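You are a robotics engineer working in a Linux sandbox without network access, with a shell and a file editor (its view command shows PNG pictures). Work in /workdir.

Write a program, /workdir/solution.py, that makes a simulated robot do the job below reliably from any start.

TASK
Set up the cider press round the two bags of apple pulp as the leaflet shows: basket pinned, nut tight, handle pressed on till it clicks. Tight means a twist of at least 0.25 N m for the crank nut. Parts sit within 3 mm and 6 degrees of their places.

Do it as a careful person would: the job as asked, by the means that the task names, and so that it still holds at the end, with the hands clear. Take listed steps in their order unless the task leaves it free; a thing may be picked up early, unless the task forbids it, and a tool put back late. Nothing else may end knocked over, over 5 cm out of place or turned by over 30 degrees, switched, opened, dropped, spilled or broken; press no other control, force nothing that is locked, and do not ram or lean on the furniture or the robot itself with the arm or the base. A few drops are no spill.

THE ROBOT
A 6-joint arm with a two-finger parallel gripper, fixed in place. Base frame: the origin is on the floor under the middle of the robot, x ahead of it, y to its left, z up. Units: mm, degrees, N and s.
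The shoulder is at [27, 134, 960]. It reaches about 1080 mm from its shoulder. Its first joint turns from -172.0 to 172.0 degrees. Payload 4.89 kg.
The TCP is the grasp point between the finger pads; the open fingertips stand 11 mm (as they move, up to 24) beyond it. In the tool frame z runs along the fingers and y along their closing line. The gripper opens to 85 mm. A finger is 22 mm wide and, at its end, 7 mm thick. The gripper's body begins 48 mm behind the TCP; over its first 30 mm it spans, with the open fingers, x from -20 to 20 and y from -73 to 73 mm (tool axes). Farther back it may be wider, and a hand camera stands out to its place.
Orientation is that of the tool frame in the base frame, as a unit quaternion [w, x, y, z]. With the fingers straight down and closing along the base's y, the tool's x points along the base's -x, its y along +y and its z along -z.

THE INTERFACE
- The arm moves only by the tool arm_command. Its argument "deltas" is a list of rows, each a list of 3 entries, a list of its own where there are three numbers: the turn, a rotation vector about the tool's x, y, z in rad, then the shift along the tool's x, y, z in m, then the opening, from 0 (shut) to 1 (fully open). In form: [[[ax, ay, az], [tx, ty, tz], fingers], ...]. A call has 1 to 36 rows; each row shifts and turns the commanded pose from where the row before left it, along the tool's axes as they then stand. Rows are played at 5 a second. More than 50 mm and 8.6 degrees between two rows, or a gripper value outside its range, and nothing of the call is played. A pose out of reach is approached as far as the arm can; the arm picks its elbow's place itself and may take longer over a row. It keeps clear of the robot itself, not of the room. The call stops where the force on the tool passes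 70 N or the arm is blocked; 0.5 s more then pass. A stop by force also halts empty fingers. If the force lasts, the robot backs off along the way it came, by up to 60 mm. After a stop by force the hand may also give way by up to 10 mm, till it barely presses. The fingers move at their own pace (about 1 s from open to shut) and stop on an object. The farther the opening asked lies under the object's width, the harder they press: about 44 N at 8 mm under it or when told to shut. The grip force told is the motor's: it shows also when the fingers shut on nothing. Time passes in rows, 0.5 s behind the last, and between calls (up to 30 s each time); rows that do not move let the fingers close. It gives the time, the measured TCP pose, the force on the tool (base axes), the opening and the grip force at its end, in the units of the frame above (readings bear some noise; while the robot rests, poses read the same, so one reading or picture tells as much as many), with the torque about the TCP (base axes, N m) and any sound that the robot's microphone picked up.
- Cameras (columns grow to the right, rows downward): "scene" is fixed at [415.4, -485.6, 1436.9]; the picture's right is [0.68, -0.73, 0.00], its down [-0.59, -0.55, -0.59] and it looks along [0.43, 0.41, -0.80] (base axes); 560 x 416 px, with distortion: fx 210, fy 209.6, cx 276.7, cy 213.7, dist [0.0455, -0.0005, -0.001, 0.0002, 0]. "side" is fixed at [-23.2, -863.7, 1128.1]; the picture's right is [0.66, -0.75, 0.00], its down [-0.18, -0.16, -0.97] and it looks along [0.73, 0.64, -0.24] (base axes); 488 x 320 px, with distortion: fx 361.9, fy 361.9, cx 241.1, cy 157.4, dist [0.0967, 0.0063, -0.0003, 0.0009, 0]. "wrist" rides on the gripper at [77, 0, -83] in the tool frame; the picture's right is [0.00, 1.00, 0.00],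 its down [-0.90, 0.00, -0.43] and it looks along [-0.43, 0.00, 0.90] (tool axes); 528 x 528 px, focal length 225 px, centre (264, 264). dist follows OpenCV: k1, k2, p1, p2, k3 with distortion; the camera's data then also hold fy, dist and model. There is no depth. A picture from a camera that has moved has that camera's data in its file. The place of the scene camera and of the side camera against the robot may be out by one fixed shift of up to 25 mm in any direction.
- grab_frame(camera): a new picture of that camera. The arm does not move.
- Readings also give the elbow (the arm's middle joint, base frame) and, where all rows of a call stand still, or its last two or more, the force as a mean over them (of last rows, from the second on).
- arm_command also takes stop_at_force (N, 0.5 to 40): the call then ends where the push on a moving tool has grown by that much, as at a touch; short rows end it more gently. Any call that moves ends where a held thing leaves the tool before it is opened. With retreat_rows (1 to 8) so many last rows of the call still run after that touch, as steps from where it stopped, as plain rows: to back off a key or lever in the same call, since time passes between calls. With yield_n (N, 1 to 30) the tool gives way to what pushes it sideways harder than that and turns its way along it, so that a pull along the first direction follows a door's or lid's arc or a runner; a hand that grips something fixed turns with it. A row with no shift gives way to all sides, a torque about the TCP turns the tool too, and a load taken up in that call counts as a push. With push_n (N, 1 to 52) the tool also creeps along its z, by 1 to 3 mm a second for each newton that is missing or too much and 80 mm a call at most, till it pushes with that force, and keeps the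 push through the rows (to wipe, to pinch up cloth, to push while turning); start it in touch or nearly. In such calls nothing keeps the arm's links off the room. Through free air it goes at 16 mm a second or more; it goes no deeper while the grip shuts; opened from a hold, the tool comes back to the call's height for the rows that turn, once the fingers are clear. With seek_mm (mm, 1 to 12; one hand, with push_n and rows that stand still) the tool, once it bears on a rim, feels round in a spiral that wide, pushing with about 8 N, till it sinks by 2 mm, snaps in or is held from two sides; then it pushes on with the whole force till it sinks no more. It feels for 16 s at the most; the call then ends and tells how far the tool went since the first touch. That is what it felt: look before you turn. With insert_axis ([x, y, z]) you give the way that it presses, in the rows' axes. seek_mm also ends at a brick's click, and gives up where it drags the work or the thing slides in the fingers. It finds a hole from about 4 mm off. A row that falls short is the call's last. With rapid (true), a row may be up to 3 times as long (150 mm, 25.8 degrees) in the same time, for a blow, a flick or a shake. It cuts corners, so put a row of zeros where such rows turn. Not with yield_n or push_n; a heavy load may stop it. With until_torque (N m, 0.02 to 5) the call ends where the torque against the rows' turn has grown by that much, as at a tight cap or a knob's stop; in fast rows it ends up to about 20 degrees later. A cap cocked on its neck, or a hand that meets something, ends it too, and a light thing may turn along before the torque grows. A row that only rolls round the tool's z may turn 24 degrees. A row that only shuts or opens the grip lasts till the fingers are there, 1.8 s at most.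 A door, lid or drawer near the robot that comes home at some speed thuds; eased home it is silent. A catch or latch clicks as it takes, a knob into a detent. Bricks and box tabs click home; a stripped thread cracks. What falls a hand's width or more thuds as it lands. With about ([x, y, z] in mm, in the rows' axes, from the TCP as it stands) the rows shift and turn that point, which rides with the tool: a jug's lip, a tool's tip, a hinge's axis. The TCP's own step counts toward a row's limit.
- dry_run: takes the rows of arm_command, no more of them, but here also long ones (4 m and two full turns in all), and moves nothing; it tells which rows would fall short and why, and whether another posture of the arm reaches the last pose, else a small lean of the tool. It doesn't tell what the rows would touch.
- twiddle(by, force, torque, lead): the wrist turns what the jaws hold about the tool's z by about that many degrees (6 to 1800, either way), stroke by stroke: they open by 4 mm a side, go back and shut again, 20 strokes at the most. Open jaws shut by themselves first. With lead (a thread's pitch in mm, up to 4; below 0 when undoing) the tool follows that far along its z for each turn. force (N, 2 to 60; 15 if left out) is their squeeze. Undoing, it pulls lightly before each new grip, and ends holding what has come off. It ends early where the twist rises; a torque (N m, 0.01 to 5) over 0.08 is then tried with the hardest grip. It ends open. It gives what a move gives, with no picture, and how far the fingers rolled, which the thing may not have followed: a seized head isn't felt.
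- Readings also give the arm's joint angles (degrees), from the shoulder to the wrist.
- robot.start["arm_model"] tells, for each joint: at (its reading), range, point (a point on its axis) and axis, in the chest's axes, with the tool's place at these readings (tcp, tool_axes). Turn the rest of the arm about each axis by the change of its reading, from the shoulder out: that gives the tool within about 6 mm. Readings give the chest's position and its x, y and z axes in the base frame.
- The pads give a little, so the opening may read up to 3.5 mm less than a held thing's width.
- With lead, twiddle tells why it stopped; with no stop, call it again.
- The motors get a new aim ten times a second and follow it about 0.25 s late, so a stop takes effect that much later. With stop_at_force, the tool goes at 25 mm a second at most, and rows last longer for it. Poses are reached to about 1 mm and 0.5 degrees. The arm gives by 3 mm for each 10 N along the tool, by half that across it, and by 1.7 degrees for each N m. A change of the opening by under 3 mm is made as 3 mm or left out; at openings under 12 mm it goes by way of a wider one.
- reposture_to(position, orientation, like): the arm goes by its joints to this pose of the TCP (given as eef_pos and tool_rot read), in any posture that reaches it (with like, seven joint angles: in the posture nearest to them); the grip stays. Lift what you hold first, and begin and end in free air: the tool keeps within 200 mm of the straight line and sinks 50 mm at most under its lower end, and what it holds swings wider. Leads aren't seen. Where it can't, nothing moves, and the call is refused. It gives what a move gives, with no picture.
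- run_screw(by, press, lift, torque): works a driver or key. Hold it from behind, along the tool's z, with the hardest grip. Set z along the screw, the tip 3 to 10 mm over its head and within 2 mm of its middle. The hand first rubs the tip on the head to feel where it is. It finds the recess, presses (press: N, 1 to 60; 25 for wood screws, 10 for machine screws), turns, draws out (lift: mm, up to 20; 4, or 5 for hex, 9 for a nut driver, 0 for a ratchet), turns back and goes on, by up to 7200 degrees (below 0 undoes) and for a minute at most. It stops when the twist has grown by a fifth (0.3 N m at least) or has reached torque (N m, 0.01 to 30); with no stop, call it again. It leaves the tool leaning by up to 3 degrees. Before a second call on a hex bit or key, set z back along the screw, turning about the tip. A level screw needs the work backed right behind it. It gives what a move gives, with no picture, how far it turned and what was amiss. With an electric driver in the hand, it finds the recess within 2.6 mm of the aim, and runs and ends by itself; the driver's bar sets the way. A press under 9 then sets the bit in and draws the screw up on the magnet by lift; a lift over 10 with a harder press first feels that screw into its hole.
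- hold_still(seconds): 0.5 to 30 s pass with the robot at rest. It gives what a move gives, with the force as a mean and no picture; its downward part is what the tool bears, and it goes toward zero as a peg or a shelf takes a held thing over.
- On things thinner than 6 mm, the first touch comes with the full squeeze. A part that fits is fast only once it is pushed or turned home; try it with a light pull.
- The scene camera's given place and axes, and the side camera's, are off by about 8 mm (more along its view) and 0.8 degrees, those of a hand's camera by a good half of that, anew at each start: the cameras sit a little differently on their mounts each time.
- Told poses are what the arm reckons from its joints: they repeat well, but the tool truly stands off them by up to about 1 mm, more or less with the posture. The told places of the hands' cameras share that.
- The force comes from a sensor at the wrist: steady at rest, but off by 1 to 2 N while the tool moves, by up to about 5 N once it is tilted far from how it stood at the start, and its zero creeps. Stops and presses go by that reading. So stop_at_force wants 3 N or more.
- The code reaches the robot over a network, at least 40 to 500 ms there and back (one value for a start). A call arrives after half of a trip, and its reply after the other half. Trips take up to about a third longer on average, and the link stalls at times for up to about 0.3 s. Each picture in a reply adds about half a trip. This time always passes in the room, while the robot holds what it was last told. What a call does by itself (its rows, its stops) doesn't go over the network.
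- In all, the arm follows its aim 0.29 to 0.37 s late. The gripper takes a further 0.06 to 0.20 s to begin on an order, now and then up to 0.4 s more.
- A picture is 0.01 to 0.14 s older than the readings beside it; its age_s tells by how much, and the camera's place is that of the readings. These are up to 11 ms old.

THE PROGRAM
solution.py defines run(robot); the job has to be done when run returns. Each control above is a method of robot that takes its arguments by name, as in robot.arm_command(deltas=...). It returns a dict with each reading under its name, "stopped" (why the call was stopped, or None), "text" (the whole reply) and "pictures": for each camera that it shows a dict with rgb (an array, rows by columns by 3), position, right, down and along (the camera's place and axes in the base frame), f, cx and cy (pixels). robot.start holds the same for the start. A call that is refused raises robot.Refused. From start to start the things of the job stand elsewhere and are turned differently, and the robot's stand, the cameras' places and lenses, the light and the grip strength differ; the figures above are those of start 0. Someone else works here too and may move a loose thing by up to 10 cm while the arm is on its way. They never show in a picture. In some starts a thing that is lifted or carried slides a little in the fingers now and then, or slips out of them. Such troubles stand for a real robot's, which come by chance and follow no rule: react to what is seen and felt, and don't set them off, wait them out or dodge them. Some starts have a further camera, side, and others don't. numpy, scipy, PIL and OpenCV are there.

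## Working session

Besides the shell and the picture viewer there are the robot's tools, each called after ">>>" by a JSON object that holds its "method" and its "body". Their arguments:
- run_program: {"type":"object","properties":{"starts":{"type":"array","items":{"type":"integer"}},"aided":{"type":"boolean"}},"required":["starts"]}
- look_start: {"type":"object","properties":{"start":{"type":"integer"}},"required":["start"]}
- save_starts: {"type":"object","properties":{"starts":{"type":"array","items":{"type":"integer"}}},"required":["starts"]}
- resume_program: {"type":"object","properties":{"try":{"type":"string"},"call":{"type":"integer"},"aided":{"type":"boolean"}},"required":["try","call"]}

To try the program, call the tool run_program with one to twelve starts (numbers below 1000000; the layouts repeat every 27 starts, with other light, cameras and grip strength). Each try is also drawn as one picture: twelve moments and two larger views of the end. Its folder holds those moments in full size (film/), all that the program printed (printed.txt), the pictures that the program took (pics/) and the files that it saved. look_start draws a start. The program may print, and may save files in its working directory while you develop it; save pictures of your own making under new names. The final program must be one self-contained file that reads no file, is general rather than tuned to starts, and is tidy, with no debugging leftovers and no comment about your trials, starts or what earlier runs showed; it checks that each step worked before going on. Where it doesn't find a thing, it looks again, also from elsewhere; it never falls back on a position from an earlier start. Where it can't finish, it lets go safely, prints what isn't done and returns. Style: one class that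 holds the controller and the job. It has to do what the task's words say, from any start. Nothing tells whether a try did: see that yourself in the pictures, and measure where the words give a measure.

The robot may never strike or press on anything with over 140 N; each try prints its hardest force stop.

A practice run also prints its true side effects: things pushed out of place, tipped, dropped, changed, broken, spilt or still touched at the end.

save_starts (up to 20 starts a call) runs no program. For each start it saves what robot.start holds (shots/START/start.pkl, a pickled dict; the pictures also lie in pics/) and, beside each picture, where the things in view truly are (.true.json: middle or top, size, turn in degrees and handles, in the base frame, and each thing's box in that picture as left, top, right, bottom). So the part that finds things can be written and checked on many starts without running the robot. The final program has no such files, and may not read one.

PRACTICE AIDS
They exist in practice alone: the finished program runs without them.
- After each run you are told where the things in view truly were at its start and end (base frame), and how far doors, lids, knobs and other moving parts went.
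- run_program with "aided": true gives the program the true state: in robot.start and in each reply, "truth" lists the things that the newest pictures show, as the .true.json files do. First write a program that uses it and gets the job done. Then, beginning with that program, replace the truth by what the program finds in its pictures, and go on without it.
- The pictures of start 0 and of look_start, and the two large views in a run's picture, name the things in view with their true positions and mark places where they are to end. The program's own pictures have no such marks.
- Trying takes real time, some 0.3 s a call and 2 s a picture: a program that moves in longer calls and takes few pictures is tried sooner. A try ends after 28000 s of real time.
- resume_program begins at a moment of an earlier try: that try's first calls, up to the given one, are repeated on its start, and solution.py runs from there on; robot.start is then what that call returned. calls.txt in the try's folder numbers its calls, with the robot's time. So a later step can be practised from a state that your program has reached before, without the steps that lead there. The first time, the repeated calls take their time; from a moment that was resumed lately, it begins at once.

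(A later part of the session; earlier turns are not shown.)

```bash
cd /workdir; ls runs/044_start186 runs/044_start186/pics | head -80; cat runs/044_start186/printed.txt; head -60 runs/044_start186/calls.txt; wc -l src/*; cat dev/mk.sh
```

```text
runs/044_start186:
calls.txt
film
film.png
pics
printed.txt
solution.py

runs/044_start186/pics:
000_scene.json
000_scene.png
000_side.json
000_side.png
000_wrist.json
000_wrist.png
002_wrist.json
002_wrist.png
005_wrist.json
005_wrist.png
007_wrist.json
007_wrist.png
009_wrist.json
009_wrist.png
012_wrist.json
012_wrist.png
014_wrist.json
014_wrist.png
016_wrist.json
016_wrist.png
019_wrist.json
019_wrist.png
021_wrist.json
021_wrist.png
023_wrist.json
023_wrist.png
026_wrist.json
026_wrist.png
030_wrist.json
030_wrist.png
033_wrist.json
033_wrist.png
035_wrist.json
035_wrist.png
038_wrist.json
038_wrist.png
040_wrist.json
040_wrist.png
043_wrist.json
043_wrist.png
045_wrist.json
045_wrist.png
049_wrist.json
049_wrist.png
054_wrist.json
054_wrist.png
057_wrist.json
057_wrist.png
059_wrist.json
059_wrist.png
070_wrist.json
070_wrist.png
074_wrist.json
074_wrist.png
078_wrist.json
078_wrist.png
080_wrist.json
080_wrist.png
090_wrist.json
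090_wrist.png
094_wrist.json
094_wrist.png
098_wrist.json
098_wrist.png
100_wrist.json
100_wrist.png
110_wrist.json
110_wrist.png
114_wrist.json
114_wrist.png
117_wrist.json
Looking again for: black half, plate.
The grid has slid in the fingers and is put back.
The grid has slid in the fingers and is put back.
The grid has slid in the fingers and is put back.
Looking again for: grid.
Looking again for: grid.
Looking again for: grid.
Looking again for: grid.
Looking again for: grid.
Looking again for: grid.
Looking again for: grid.
Looking again for: grid.
Looking again for: grid.
Looking again for: grid.
Stopped: the drain grid can't be got into place.
Not in place: drain grid, back bag, front bag, black basket half, red basket half, left pin, right pin, back board, front board, left block, right block, thrust plate, crank nut, crank handle.
1 3.9 s arm_command
2 4.0 s grab_frame
3 8.8 s arm_command
4 8.9 s grab_frame
5 11.1 s arm_command
6 11.1 s grab_frame
7 13.3 s arm_command
8 13.4 s grab_frame
9 15.4 s arm_command
10 15.5 s grab_frame
11 17.2 s arm_command
12 17.4 s grab_frame
13 20.1 s arm_command
14 20.2 s grab_frame
15 22.4 s arm_command
16 22.5 s grab_frame
17 24.4 s arm_command
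18 24.5 s grab_frame
19 26.7 s arm_command
20 26.8 s grab_frame
21 29.6 s arm_command
22 29.7 s grab_frame
23 64.2 s arm_command
24 67.5 s arm_command
25 67.6 s grab_frame
26 70.8 s arm_command
27 70.9 s grab_frame
28 73.6 s arm_command
29 73.7 s grab_frame
30 76.7 s arm_command
31 76.8 s grab_frame
32 79.3 s arm_command
33 79.5 s grab_frame
34 91.3 s arm_command
35 91.4 s grab_frame
36 93.3 s arm_command
37 93.4 s grab_frame
38 100.7 s arm_command
39 101.7 s arm_command
40 101.8 s grab_frame
41 103.6 s arm_command
42 104.9 s arm_command
43 107.2 s arm_command
44 107.3 s grab_frame
45 109.4 s arm_command
46 110.7 s arm_command
47 110.8 s grab_frame
48 112.0 s arm_command
49 112.1 s grab_frame
50 113.3 s arm_command
51 115.1 s arm_command
52 116.2 s arm_command
53 117.9 s arm_command
54 119.2 s arm_command
55 120.9 s arm_command
56 126.7 s arm_command
57 126.8 s grab_frame
58 128.3 s arm_command
59 129.6 s arm_command
60 131.9 s arm_command
   196 src/a_geometry.py
   166 src/b_kit.py
   183 src/c_vision.py
   237 src/d_search.py
   210 src/e_reach.py
   484 src/f_press.py
   654 src/g_handle.py
  2130 total
#!/bin/bash
cd /workdir; cat src/[a-y]_*.py dev/wrap.py dev/m_$1.py > solution.py
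echo "DROPS = ${DROPS:-0}" >> solution.py
python3 - "$2" "$3" >> solution.py <<'P'
import sys,pickle,base64,zlib,numpy as np
if sys.argv[1]:
    r=pickle.load(open(f'runs/{sys.argv[1]}/rec.pkl','rb')); s=r['snaps'][int(sys.argv[2])]
    pal={k:None if v is None else np.where(v<1e-6,0,v).astype(np.float32) for k,v in r['palettes'].items()}
    print('RESUME =',base64.b64encode(zlib.compress(pickle.dumps((s,pal))))); print('call',pickle.loads(s)['call'],file=sys.stderr)
else: print('RESUME = None')
P
python3 -m py_compile solution.py && wc -l solution.py
```

View /workdir/runs/044_start186/film.png

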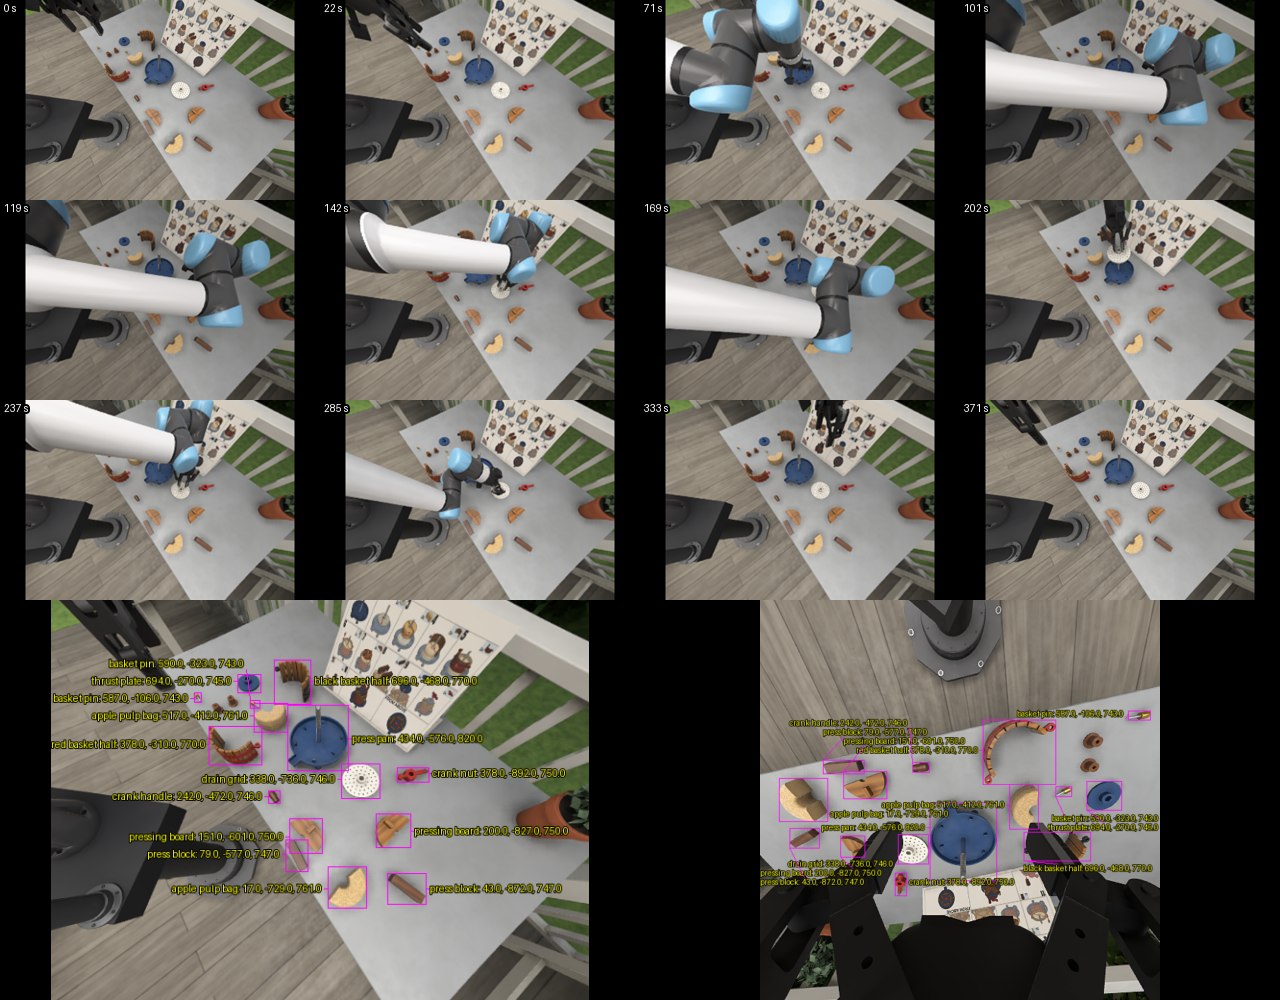

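```bash
cd /workdir; cat src/f_press.py
```

```text
# ---------------------------------------------------------------- the controller and the job

SPINS = [turn("z", a) for a in range(0, 360, 15)]
FRONT = turn("z", 180)
SKEWS = (-40, -28, -14, 14, 28, 40)
SPREAD = 30  # the opening for pushing or drawing a thing with both fingertips
PAN_PLAY = 42  # how far the pan may be slid from where it stood
STOPOVER = 2.5  # what it costs to put a part down on the way and take it anew


def make_goal(place, landings, mouth=0, early=8, base=None, kind=None, label=None):
    """Where to put a thing: a place (in its base's frame, if it has one), the poses about it in which the
    thing may be let go, with their costs, the height at which it begins to fit closely, and how early it
    may come to rest. The leaflet's steps also name a kind of part, hold the thing once it is there, and
    have a leeway: the misfit in mm beyond which the part is set anew."""
    return SimpleNamespace(place=place, landings=landings, mouth=mouth, early=early,
                           base=base, kind=kind, label=label, thing=None, leeway=2.1)


def landings(offsets=((0, 0, 0),), spins=SPINS[:1], tilts=(0,)):
    ways = [(np.linalg.norm(offset) / 8 + tilt / 5, shift(*offset) @ turn("x", tilt) @ spin)
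            for offset, tilt, spin in product(offsets, tilts, spins)]
    return sorted(ways, key=lambda way: way[0])


DROPPED_IN = landings([(0, 0, z) for z in (3, 6, 9, 12)], SPINS)


def leaflet_steps():
    """The leaflet's steps in their order, with places in the pan's frame (the handle's in the nut's)."""
    def step(kind, label, x, z, spin, ways, mouth, early=2.5):
        return make_goal(shift(x, 0, z) @ spin, ways, mouth, early, None, kind, label)

    back, exact, any_turn = np.eye(4), landings(), landings(spins=SPINS)
    bag = landings([(0, y, 0) for y in (0, 3, 6, 12, 14)], tilts=(0, 5, 10))
    pin_height = PAN_FLOOR + EYE_TOP - PIN_SHAFT
    return [
        step("grid", "drain grid", 0, PAN_FLOOR, back, any_turn + DROPPED_IN, SPINDLE_TOP - PAN_FLOOR),
        step("bag", "back bag", 0, GRID_TOP, back, bag, 14),
        step("bag", "front bag", 0, GRID_TOP, FRONT, bag, 14),
        step("black half", "black basket half", 0, PAN_FLOOR, back, exact, 10),
        step("red half", "red basket half", 0, PAN_FLOOR, FRONT, exact, 10),
        step("pin", "left pin", -EYE_X, pin_height, back, DROPPED_IN, PIN_SHAFT),
        step("pin", "right pin", EYE_X, pin_height, back, DROPPED_IN, PIN_SHAFT),
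        step("board", "back board", 0, BAG_TOP, back, exact, 10),
        step("board", "front board", 0, BAG_TOP, FRONT, exact, 10),
        step("block", "left block", -BLOCK_X, BOARD_TOP, back, landings(spins=SPINS[::12]), 3, 4),
        step("block", "right block", BLOCK_X, BOARD_TOP, back, landings(spins=SPINS[::12]), 3, 4),
        step("plate", "thrust plate", 0, BLOCK_TOP, back, any_turn, SPINDLE_TOP - BLOCK_TOP),
        step("nut", "crank nut", 0, SPINDLE_TOP - 3, back, any_turn, 3, 4),
        step("handle", "crank handle", PEG_X, ARM_TOP, back, any_turn, PEG_TOP - ARM_TOP, 6)]


class CiderPress:
    """Drives the arm, keeps track of the things on the table, and works through the leaflet."""

    class Unfinished(Exception):
        """A step can't be done."""

    class Slipped(Exception):
        """The held thing has left the fingers."""

    def __init__(self, robot):
        self.robot, self.kit, self.steps = robot, make_kit(), leaflet_steps()
        self.read(robot.start)
        self.aim, self.jaws, self.clicks = self.tool, 85.0, 0
        self.camera, self.camera_readings, self.mount = None, [], np.eye(4)
        self.table, self.middle, self.pan_home, self.pan_slides = None, None, None, 0
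        self.area, self.background = np.zeros((0, 1, 2)), None
        self.things, self.pan, self.held, self.maps = [], None, None, {}

    # ------------------------------------------------------------ moving

    def read(self, reply):
        w, x, y, z = reply["tool_rot"]
        self.reply, self.tool = reply, frame(Rotation.from_quat([x, y, z, w]).as_matrix(), reply["eef_pos"])

    def play(self, poses, **options):
        """Runs through the poses; tells whether the arm got to the last without a stop."""
        for first in range(0, len(poses), 36):
            rows = []
            for pose in poses[first:first + 36]:
                step, self.aim = inv(self.aim) @ pose, pose
                rows.append([Rotation.from_matrix(step[:3, :3]).as_rotvec().tolist(), (step[:3, 3] / 1000).tolist(),
                             self.jaws / 85])
            self.read(self.robot.arm_command(deltas=rows, **options))
            self.clicks += any(sound in str(self.reply.get("heard")) for sound in ("snap", "click"))
            if self.reply["stopped"]:
                self.aim = self.tool
            if self.held is not None and self.reply["opening"] < self.held.width - 3.5:
                raise self.Slipped
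            if self.reply["stopped"]:
                return False
        return True

    def set_jaws(self, opening):
        self.jaws = float(np.clip(opening, 0, 85))
        self.play([self.aim])

    def glide(self, goal, step=20):
        """A straight move through free air, corrected once if it ends off its goal."""
        return self.play(between(self.aim, goal, step) + [goal]) and self.settle()

    def settle(self):
        goal = self.aim
        if distance(self.tool, goal) < 1.6 and angle_between(self.tool, goal) < 1:
            return True
        self.aim = self.tool
        return self.play(between(self.aim, goal, 10) + [goal])

    def feel(self, goal, force, slow=6):
        """A straight move that ends at a touch and creeps over its last mm; tells whether nothing was touched."""
        poses = between(self.aim, goal, 1.2, 1)
        fast = max(0, len(poses) - round(slow / 1.2))
        return self.play(poses[:fast][::-4][::-1] + poses[fast:], stop_at_force=force)

    def travel(self, goal):
        """Goes to the goal over whatever stands between; after a stop, once more from higher up."""
        for _ in range(2):
            way = route(self.aim, goal, self.jaws, self.heights(self.held), self.load())
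            if self.play(way + [goal]) and self.settle():
                return
            NOTE("TRAVEL STOPPED")
            self.glide(self.above(self.aim, 80))
        raise self.Unfinished("the arm's way is blocked")

    def above(self, tool, least):
        """The pose over the tool's from which it can travel."""
        rise = max(least, headroom(tool, self.jaws, self.heights(self.held), self.load()))
        return posture(*within_reach(stance(raised(tool, rise))))

    # ------------------------------------------------------------ what is where

    def scene(self, *without):
        return [(t.kind.shape, t.pose) for t in self.things if t.pose is not None and all(t is not w for w in without)]

    def heights(self, without=None):
        """The height map of all that is known, but for one thing."""
        scene = self.scene(without)
        key = b"".join(pose.tobytes() for _, pose in scene)
        if key not in self.maps:
            self.maps = dict(list(self.maps.items())[-1:])
            ground = np.vstack([apply(pose, shape.vertices)[:, :2] for shape, pose in scene]
                               + [self.area[:, 0], [(0, 400), (0, -400)]])
            self.maps[key] = height_map(scene, self.table, ConvexHull(ground).equations)
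        return self.maps[key]

    def load(self):
        return None if self.held is None else apply(self.held.in_hand, self.held.kind.shape.coarse)

    def add(self, name, pose=None):
        self.things.append(SimpleNamespace(kind=self.kit[name], pose=pose, step=None, misses=[], put_backs=0))
        return self.things[-1]

    def lies_flat(self, thing):
        return gap(thing.kind.shape, thing.pose, resting(thing.kind, thing.pose, self.table)) < 3

    def from_spindle(self, thing):
        return np.linalg.norm(apply(thing.pose, thing.kind.shape.middle)[:2] - self.pan.pose[:2, 3])

    def under_pan(self, thing):
        """Whether a thing lies on the table and reaches under the pan's rim or spout."""
        points = apply(thing.pose, thing.kind.shape.coarse)
        if points[:, 2].max() > self.table + PAN_FLOOR or self.from_spindle(thing) > 190:
            return False
        return intrusion(height_map([(self.pan.kind.shape, self.pan.pose)], self.table), TIGHT, points) > 10

    # ------------------------------------------------------------ looking

    def look(self):
        """Takes a wrist picture. All pictures together tell where the camera sits on the hand, and so the
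        newest tells where the tool has come to rest."""
        data = self.robot.grab_frame(camera="wrist")["pictures"]["wrist"]
        self.camera_readings.append(inv(self.tool) @ told_pose(data))
        self.camera = rigid(np.median(self.camera_readings, 0))
        self.tool = told_pose(data) @ inv(self.camera)
        if self.held is not None:
            self.held.pose = self.tool @ self.held.in_hand
        return make_picture(data, self.tool, self.reply["opening"], self.mount)

    def view(self, bearing, radius, height, yaw=0, lean=0):
        """Takes a picture from high over the table."""
        tool = shift(*SHOULDER[:2], height) @ turn("z", bearing) @ shift(radius, 0, 0) @ pointing(yaw, lean)
        goal = posture(*within_reach(stance(tool)))
        heights = self.heights(self.held) if self.things else height_map([(self.kit["pin"].shape, np.eye(4))], 0)
        self.play(route(self.aim, goal, self.jaws, heights, self.load()) + [goal])
        return self.look()

    def circle(self, point, away):
        """Takes pictures of a point from several sides."""
        pics, side = [], 1 if roll_of(self.aim) > 0 else -1
        for yaw, lean in ((-110, -5), (-55, 20), (0, -15), (55, 20), (110, -5)):
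            tool = pointing(heading(point - SHOULDER) + side * yaw, lean)
            tool[:3, 3] = point - apply(tool @ self.camera, (0, away / 12, away))
            goal = self.above(tool, 0)
            if distance(goal, tool) < away / 2 and np.isfinite(strain(goal)):
                self.travel(goal)
                pics.append(self.look())
        return pics

    def find_pan(self):
        """Looks round for the pan; its size in the picture tells the table's height."""
        kind, best = self.kit["pan"], (0, None)
        bearing, _, height = stance(self.tool)[:3]
        side = 1 if bearing > 0 else -1
        for bearing in side * np.array([40, 0, -40, -80, 80, 20, -20]):
            pic = self.view(bearing, 600, max(height, 1130))
            paint(pic, 0, on_plane(pic, pic.centre, 0))
            for level in range(560, 940, 25):
                best = max([best] + suspects(pic, kind.shape, kind.rests, level, [], 2), key=lambda guess: guess[0])
            if best[0] > 1.2:
                break
        if best[0] < 0.9:
            raise self.Unfinished("the press pan isn't to be seen")
        self.pan, self.table, self.middle = self.add("pan", best[1]), best[1][2, 3], best[1][:3, 3]

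    def recalibrate(self, pics, reaches):
        parts = [t for t in self.things if t.pose is not None and t.kind.name != "leaflet"]
        self.mount, rise = calibrate(pics, parts, self.mount, reaches)
        self.table += rise

    def survey(self):
        """Finds the pan, the leaflet and every part, and calibrates the camera on them."""
        self.find_pan()
        bearing, radius = stance(frame(pointing(0)[:3, :3], self.pan.pose[:3, 3]))[:2]
        side = 1 if stance(self.tool)[0] > bearing else -1
        near, far, height = max(420, radius - 230), radius + 20, self.table + 340
        ring = [(40, near, 0, 0), (14, near, 0, 0), (-14, near, 0, 0), (-40, near, 0, 0),
                (-42, far, 0, 0), (-21, far, 40, 0), (-8, radius - 110, 10, 28),
                (8, radius - 110, -10, 28), (21, far, -40, 0), (42, far, 0, 0)]
        pics = [self.view(bearing + side * swing, reach, height, side * yaw, lean) for swing, reach, yaw, lean in ring]
        self.recalibrate(pics, (16, 16, 16, 12, 12, 12, 8, 8, 8, 6, 6, 6, 4, 4, 3))
        self.refit_pan(pics, [self.pan.pose @ spin for spin in SPINS])
        self.recalibrate(pics, (6, 4, 4, 3))
        points = landmarks(pics[3:])
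        count, pose = leaflet_pose(points[np.linalg.norm(points - self.pan.pose[:3, 3], axis=1) < 600], self.table)
        if count > 30:
            self.add("leaflet", pose)
        for name, kind in list(self.kit.items())[2:]:
            for _ in range(kind.count):
                self.add(name)
        self.search(pics, ("red half", "black half", "grid", "bag", "board", "plate", "nut"))
        self.recalibrate(pics, (6, 6, 4, 4, 3, 3))
        self.search(pics, self.kit)
        pics += self.circle(apply(self.pan.pose, (0, 0, 50)), 240)
        self.search(pics, self.kit)
        self.recalibrate(pics, (4, 4, 3, 3, 2, 2))
        self.background, self.pan_home = learn_palettes(pics, self.scene()), self.pan.pose
        outline = np.vstack([apply(pose, shape.vertices)[:, :2] for shape, pose in self.scene()])
        self.area = cv2.convexHull(outline.astype(np.float32))
        missing = [t for t in self.things if t.pose is None and t.kind.name != "stand"]
        if missing:
            self.relocate(missing)

    def lost(self, name):
        return [t for t in self.things if t.kind.name == name and t.pose is None]

    def search(self, pics, names):
        """Looks in the pictures for lost things of these kinds that lie flat on the table."""
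        for pic in pics:
            paint(pic, self.table, self.middle)
        for name in filter(self.lost, names):
            kind, scene, count = self.kit[name], self.scene(), len(self.lost(name))
            guesses = [g for pic in pics for g in suspects(pic, kind.shape, kind.rests, self.table, scene, count + 3)]
            self.identify(pics, kind, guesses, 4 * count + 5, ON_TABLE)

    def search_anyhow(self, pics, kind):
        """Looks in the pictures for a lost thing that may lie any way up, also on the press."""
        low, high = self.area.min((0, 1)) - 80, self.area.max((0, 1)) + 80
        cell = np.clip(kind.shape.radius / 4, 6, 10)
        region = np.mgrid[low[0]:high[0]:cell, low[1]:high[1]:cell,
                          self.table + 5:self.table + 210:cell].reshape(3, -1).T
        region = region[(region[:, 2] < self.table + 90)
                        | (np.linalg.norm(region[:, :2] - self.pan.pose[:2, 3], axis=1) < 150)]
        support = colour_support(pics, kind.shape, self.scene(), self.background, self.table)
        self.identify(pics, kind, hunt(support, kind.shape, region), 16, ANYHOW)

    def identify(self, pics, kind, guesses, most, stiffness):
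        """Fits the best of the guesses, and gives the poses that hold up to the lost things of their kind."""
        tried, found, scene, shape = [], [], self.scene(), kind.shape
        for _, guess in sorted(guesses, key=lambda g: -g[0]):
            guess = guess if shape.round else righted(kind, guess)
            within = np.linalg.norm(guess[:2, 3] - SHOULDER[:2]) < 1150
            if within and len(tried) < most and all(gap(shape, guess, other) > 5 for other in tried):
                tried.append(guess)
                pose, quality, count = fit(pics, shape, guess, stiffness, scene, (8, 6, 6, 4, 3, 3))
                quality *= min(1, count / (0.2 * len(shape.points)))
                painted = paint_match(pics, shape, pose, scene)
                NOTE("cand", kind.name, "%.2f" % _, apply(pose, shape.middle).round(), pose[2, :3].round(2), "q %.2f p %.2f" % (quality, painted)) if quality > 0.36 and stiffness is ANYHOW else 0
                x, y, z = apply(inv(self.pan.pose) @ pose, shape.vertices).T
                if quality > 0.42 and painted > 0.35 and np.all(z > np.where(np.hypot(x, y) < 60, PAN_FLOOR, 0) - 4):
                    found.append((quality * (1 + painted), pose))
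        for _, pose in sorted(found, key=lambda f: -f[0]):
            if self.lost(kind.name) and not overlaps(shape, pose, self.scene()):
                self.lost(kind.name)[0].merit = _
                if stiffness is ANYHOW:
                    pose = righted(kind, fit(pics, shape, pose, ANYHOW, scene)[0])
                self.lost(kind.name)[0].pose = pose

    # ------------------------------------------------------------ planning

    def mates(self, goal):
        """The parts in place that a goal's part fits into or onto."""
        steps = {"pin": self.steps[3:5], "handle": self.steps[-2:-1]}.get(goal.kind, [])
        return [step.thing for step in steps if step.thing is not None]

    def place_of(self, goal):
        """Where a goal is now, in the base frame. A pin's is between its two eyes, nearer the upper one,
        and within their play toward where they should be."""
        if goal.kind is None:
            return goal.place if goal.base is None else goal.base.pose @ goal.place
        mates = self.mates(goal)
        if goal.kind == "handle":
            return mates[0].pose @ goal.place
        if len(mates) == 2:
            eyes = [apply(inv(self.pan.pose) @ half.pose, [(x, 0, 0) for x in (-EYE_X, EYE_X)]) for half in mates]
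            eye = np.average([pair[np.argmax(pair[:, 0] * goal.place[0, 3])] for pair in eyes], 0, (1, 2))
            eye += np.clip((goal.place[:3, 3] - eye) / 2, -0.5, 0.5)
            return self.pan.pose @ shift(*eye[:2], goal.place[2, 3])
        return self.pan.pose @ goal.place

    def best_landing(self, thing, in_hand, width, goal):
        """The cost and the landing that suit the arm best when the thing is held so."""
        heights, load, best = self.heights(thing), apply(in_hand, thing.kind.shape.coarse), (np.inf, None)
        place, back = self.place_of(goal), inv(in_hand)
        for cost, landing in goal.landings:
            if cost < best[0]:
                tool = place @ landing @ back
                if goal.kind == "nut":
                    cost += np.inf if tool[2, 2] > -0.998 or width < NUT_HUB else abs(roll_of(tool) + 140) / 200
                cost += effort(tool, max(14, width + 6), heights, load)
                if cost < best[0]:
                    best = (cost, landing)
        return best

    def best_grasp(self, thing, options, goal, limit=np.inf):
        """The cost and the cheapest of the grasps that take the thing to the goal."""
        heights, best = self.heights(thing), (limit, None)
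        for cost, grasp in sorted(((g.cost + strain(thing.pose @ g.tool), g) for g in options),
                                  key=lambda option: option[0]):
            if cost >= best[0]:
                break
            cost = grasp.cost + effort(thing.pose @ grasp.tool, grasp.opening, heights)
            if cost < best[0]:
                cost += self.best_landing(thing, grasp.in_hand, grasp.width, goal)[0]
                if cost < best[0]:
                    best = (cost, grasp)
        return best

    def free_spots(self, thing):
        """Roomy spots on the table, handy for the arm, best first."""
        heights, radius = self.heights(thing), thing.kind.shape.radius
        room = cv2.distanceTransform((heights.levels[TIGHT] < self.table + 1).astype(np.uint8), cv2.DIST_L2, 5)
        spots = []
        for i, j in product(*[range(0, n, 12) for n in room.shape]):
            spot = heights.corner + (i, j)
            if room[i, j] > radius + 10 and cv2.pointPolygonTest(self.area, tuple(spot), True) > radius + 12:
                reach, carry = np.linalg.norm(spot - SHOULDER[:2]), np.linalg.norm(spot - thing.pose[:2, 3])
                spots.append((abs(reach - 620) / 100 + carry / 400 - min(room[i, j] - radius, 80) / 30, spot))
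        chosen = []
        for _, spot in sorted(spots, key=lambda s: s[0]):
            if len(chosen) < 10 and all(np.linalg.norm(spot - other) > 60 for other in chosen):
                chosen.append(spot)
        return [shift(*spot, self.table) for spot in chosen]

    def table_stops(self, thing):
        """Goals that lay the thing flat on the table."""
        rests = thing.kind.rests[::2]
        ways = landings(spins=SPINS if len(rests) == 1 else SPINS[:1])
        return [make_goal(spot @ rest, ways) for spot in self.free_spots(thing) for rest in rests]

    def stand_stops(self, thing):
        """Goals that set a pin upright in a pin stand."""
        stands = [t for t in self.things
                  if t.kind.name == "stand" and t.pose is not None and distance(t.pose, thing.pose) > 15]
        return [make_goal(shift(0, 0, STAND_TOP - PIN_SHAFT), DROPPED_IN, PIN_SHAFT, 2.5, stand)
                for stand in stands if thing.kind.name == "pin"]

    def tipping_stops(self, thing):
        """Goals that stand the thing on the table as nearly upright as can be, to fall flat when let go."""
        tilts = product((20, 40, 60, 90, 135, 180), (1, -1), "xy")
        ways = [(tilt / 6, spin @ lying(thing.kind.shape, turn(axis, sign * tilt)))
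                for tilt, sign, axis in tilts for spin in SPINS[::2]]
        return [make_goal(spot, ways, early=12, label="tipped") for spot in self.free_spots(thing)[:3]]

    def plan(self, thing, step):
        """(cost, grasp, goal): a grasp that brings the thing to the step's place, or to a stopover from where
        another grasp can. With no step, any place on the table will do."""
        best, heights = (np.inf, None, None), self.heights(thing)
        for makeshift, skews in [(False, (0,)), (True, (0,))] + [(True, SKEWS)] * bool(self.lies_flat(thing)):
            options = [g for g in grasps(thing.kind, thing.pose, self.table, makeshift, skews)
                       if np.isfinite(effort(thing.pose @ g.tool, g.opening, heights))]
            for grasp, miss in product(options, thing.misses):
                grasp.cost += distance(grasp.tool, miss) < 8 and angle_between(grasp.tool, miss) < 18
            if step is not None and skews is not SKEWS:
                best = (*self.best_grasp(thing, options, step), step)
            for stops_for in (self.table_stops, self.stand_stops) if step is not None else (self.table_stops,):
                if options and best[0] > STOPOVER + 1:
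                    best = self.best_stopover(thing, options, stops_for(thing), step, best)
            if best[1] is not None:
                return best
        if options and not self.lies_flat(thing):
            best = self.best_stopover(thing, options, self.tipping_stops(thing), None, best)
        return best

    def best_stopover(self, thing, options, stops, step, best):
        """Improves on a plan by way of one of the stops, in all of which the thing lies alike."""
        heights, second = self.heights(thing), []
        for grasp in grasps(thing.kind, self.place_of(stops[0]), self.table) if stops and step is not None else ():
            grasp.cost += self.best_landing(thing, grasp.in_hand, grasp.width, step)[0]
            if STOPOVER + grasp.cost < best[0]:
                second.append(grasp)
        for stop in stops:
            onward = (g.cost + effort(self.place_of(stop) @ g.tool, g.opening, heights) for g in second)
            onward = STOPOVER + min(onward, default=0 if step is None else np.inf)
            if onward < best[0]:
                cost, grasp = self.best_grasp(thing, options, stop, best[0] - onward - 0.1)
                if grasp is not None:
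                    best = (cost + onward, grasp, stop)
        return best

    def draw_ways(self, thing):
        """(cost, heading, length) of the ways along which a thing can be drawn, nearer or into the open."""
        shape, others = thing.kind.shape, self.heights(thing)
        points, middle = apply(thing.pose, shape.coarse) + (0, 0, 1), apply(thing.pose, shape.middle)
        bearing, radius = heading(middle - SHOULDER), np.linalg.norm((middle - SHOULDER)[:2])
        wanted, slack = max(50, radius - 860), max(0, intrusion(others, TIGHT, points)) + 2
        for aside in range(-168, 181, 12):
            out, brushes = towards(bearing + aside), []
            for length in np.arange(10, wanted + 10, 10):
                there = (middle - length * out)[:2]
                if (intrusion(others, TIGHT, points - length * out) > slack
                        or cv2.pointPolygonTest(self.area, tuple(there), True) < 0
                        or np.linalg.norm(there - SHOULDER[:2]) > max(850, radius + 5)):
                    break
                brushes.append(intrusion(others, CLEAR, points - length * out) > 0)
                cost = max(0, wanted - length) / 15 + 3 * np.mean(brushes) + np.ptp(points @ out) / 15
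                if length >= 30:
                    yield cost + abs(aside) / (30 if radius > 850 else 150), bearing + aside, length

    def plan_draw(self, thing):
        """(tool, pull): where to set the fingertips behind a thing that can't be taken, and how to draw it."""
        shape, others, fingers = thing.kind.shape, self.heights(thing), hand_points(SPREAD)[0]
        own, best = height_map([(shape, thing.pose)], self.table), (np.inf, None, None)
        middle = apply(thing.pose, shape.middle)
        low, high = np.quantile(apply(thing.pose, shape.vertices)[:, 2], (0, 1))
        stances = list(product(np.arange(low + 4, high - 6, 12), range(-25, 56, 20), SPINS[::6]))
        for (cost, yaw, length), (level, lean, spin) in product(sorted(self.draw_ways(thing)), stances):
            out, tool = towards(yaw), shift(*middle) @ pointing(yaw, lean) @ spin
            tool = raised(tool, level - apply(tool, fingers)[:, 2].min())
            cost += (level - low) / 20 + (lean < 0) + 2 * abs(spin[0, 1])
            if cost + strain(tool) < best[0]:
                while intrusion(own, NEAR, apply(tool, fingers)) > -0.3:
                    tool = shift(*2 * out) @ tool
                cost += effort(tool, SPREAD, self.heights())
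                way = (shift(*-run * out) @ tool for run in np.arange(10, length + 1, 10))
                if cost < best[0] and all(np.isfinite(effort(pose, SPREAD, others)) for pose in way):
                    best = (cost, tool, -length * out)
        return best[1:]

    def plan_slide(self, thing):
        """(tool, push): where to set the fingertips against the pan's rim, and how to push it away from a thing."""
        pan, fingers, best = self.pan, hand_points(SPREAD)[0], (np.inf, None, None)
        around = self.scene(pan, thing, *[step.thing for step in self.steps]) or [(thing.kind.shape, thing.pose)]
        own, others = height_map([(pan.kind.shape, pan.pose)], self.table), height_map(around, self.table)
        outline = apply(pan.pose, pan.kind.shape.coarse * (1, 1, 0)) + (0, 0, 1)
        away = heading(pan.pose[:3, 3] - apply(thing.pose, thing.kind.shape.middle))
        for length, aside, lean, spin in product((38, 28, 18), range(-45, 46, 15), (0, 15, 30), SPINS[::12]):
            out, cost = towards(away + aside), (38 - length) / 4 + abs(aside) / 25
            there = shift(*length * out) @ pan.pose
            if cost > best[0] or distance(there, self.pan_home) > PAN_PLAY:
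                continue
            tool = shift(*pan.pose[:3, 3] - 90 * out) @ pointing(away + aside, lean) @ spin
            tool = raised(tool, self.table + PAN_FLOOR - lean / 5 - apply(tool, fingers)[:, 2].min())
            while intrusion(own, NEAR, apply(tool, fingers)) > -0.3:
                tool = shift(*-out) @ tool
            push = (length + 2 * NEAR) * out
            cost += effort(tool, SPREAD, self.heights()) + effort(shift(*push) @ tool, SPREAD, others)
            cost += 2 * (intrusion(others, WIDE, outline + length * out) > 0)
            if cost < best[0] and intrusion(others, NEAR, outline + length * out) <= 0:
                best = (cost, tool, push)
        return best[1:]
```

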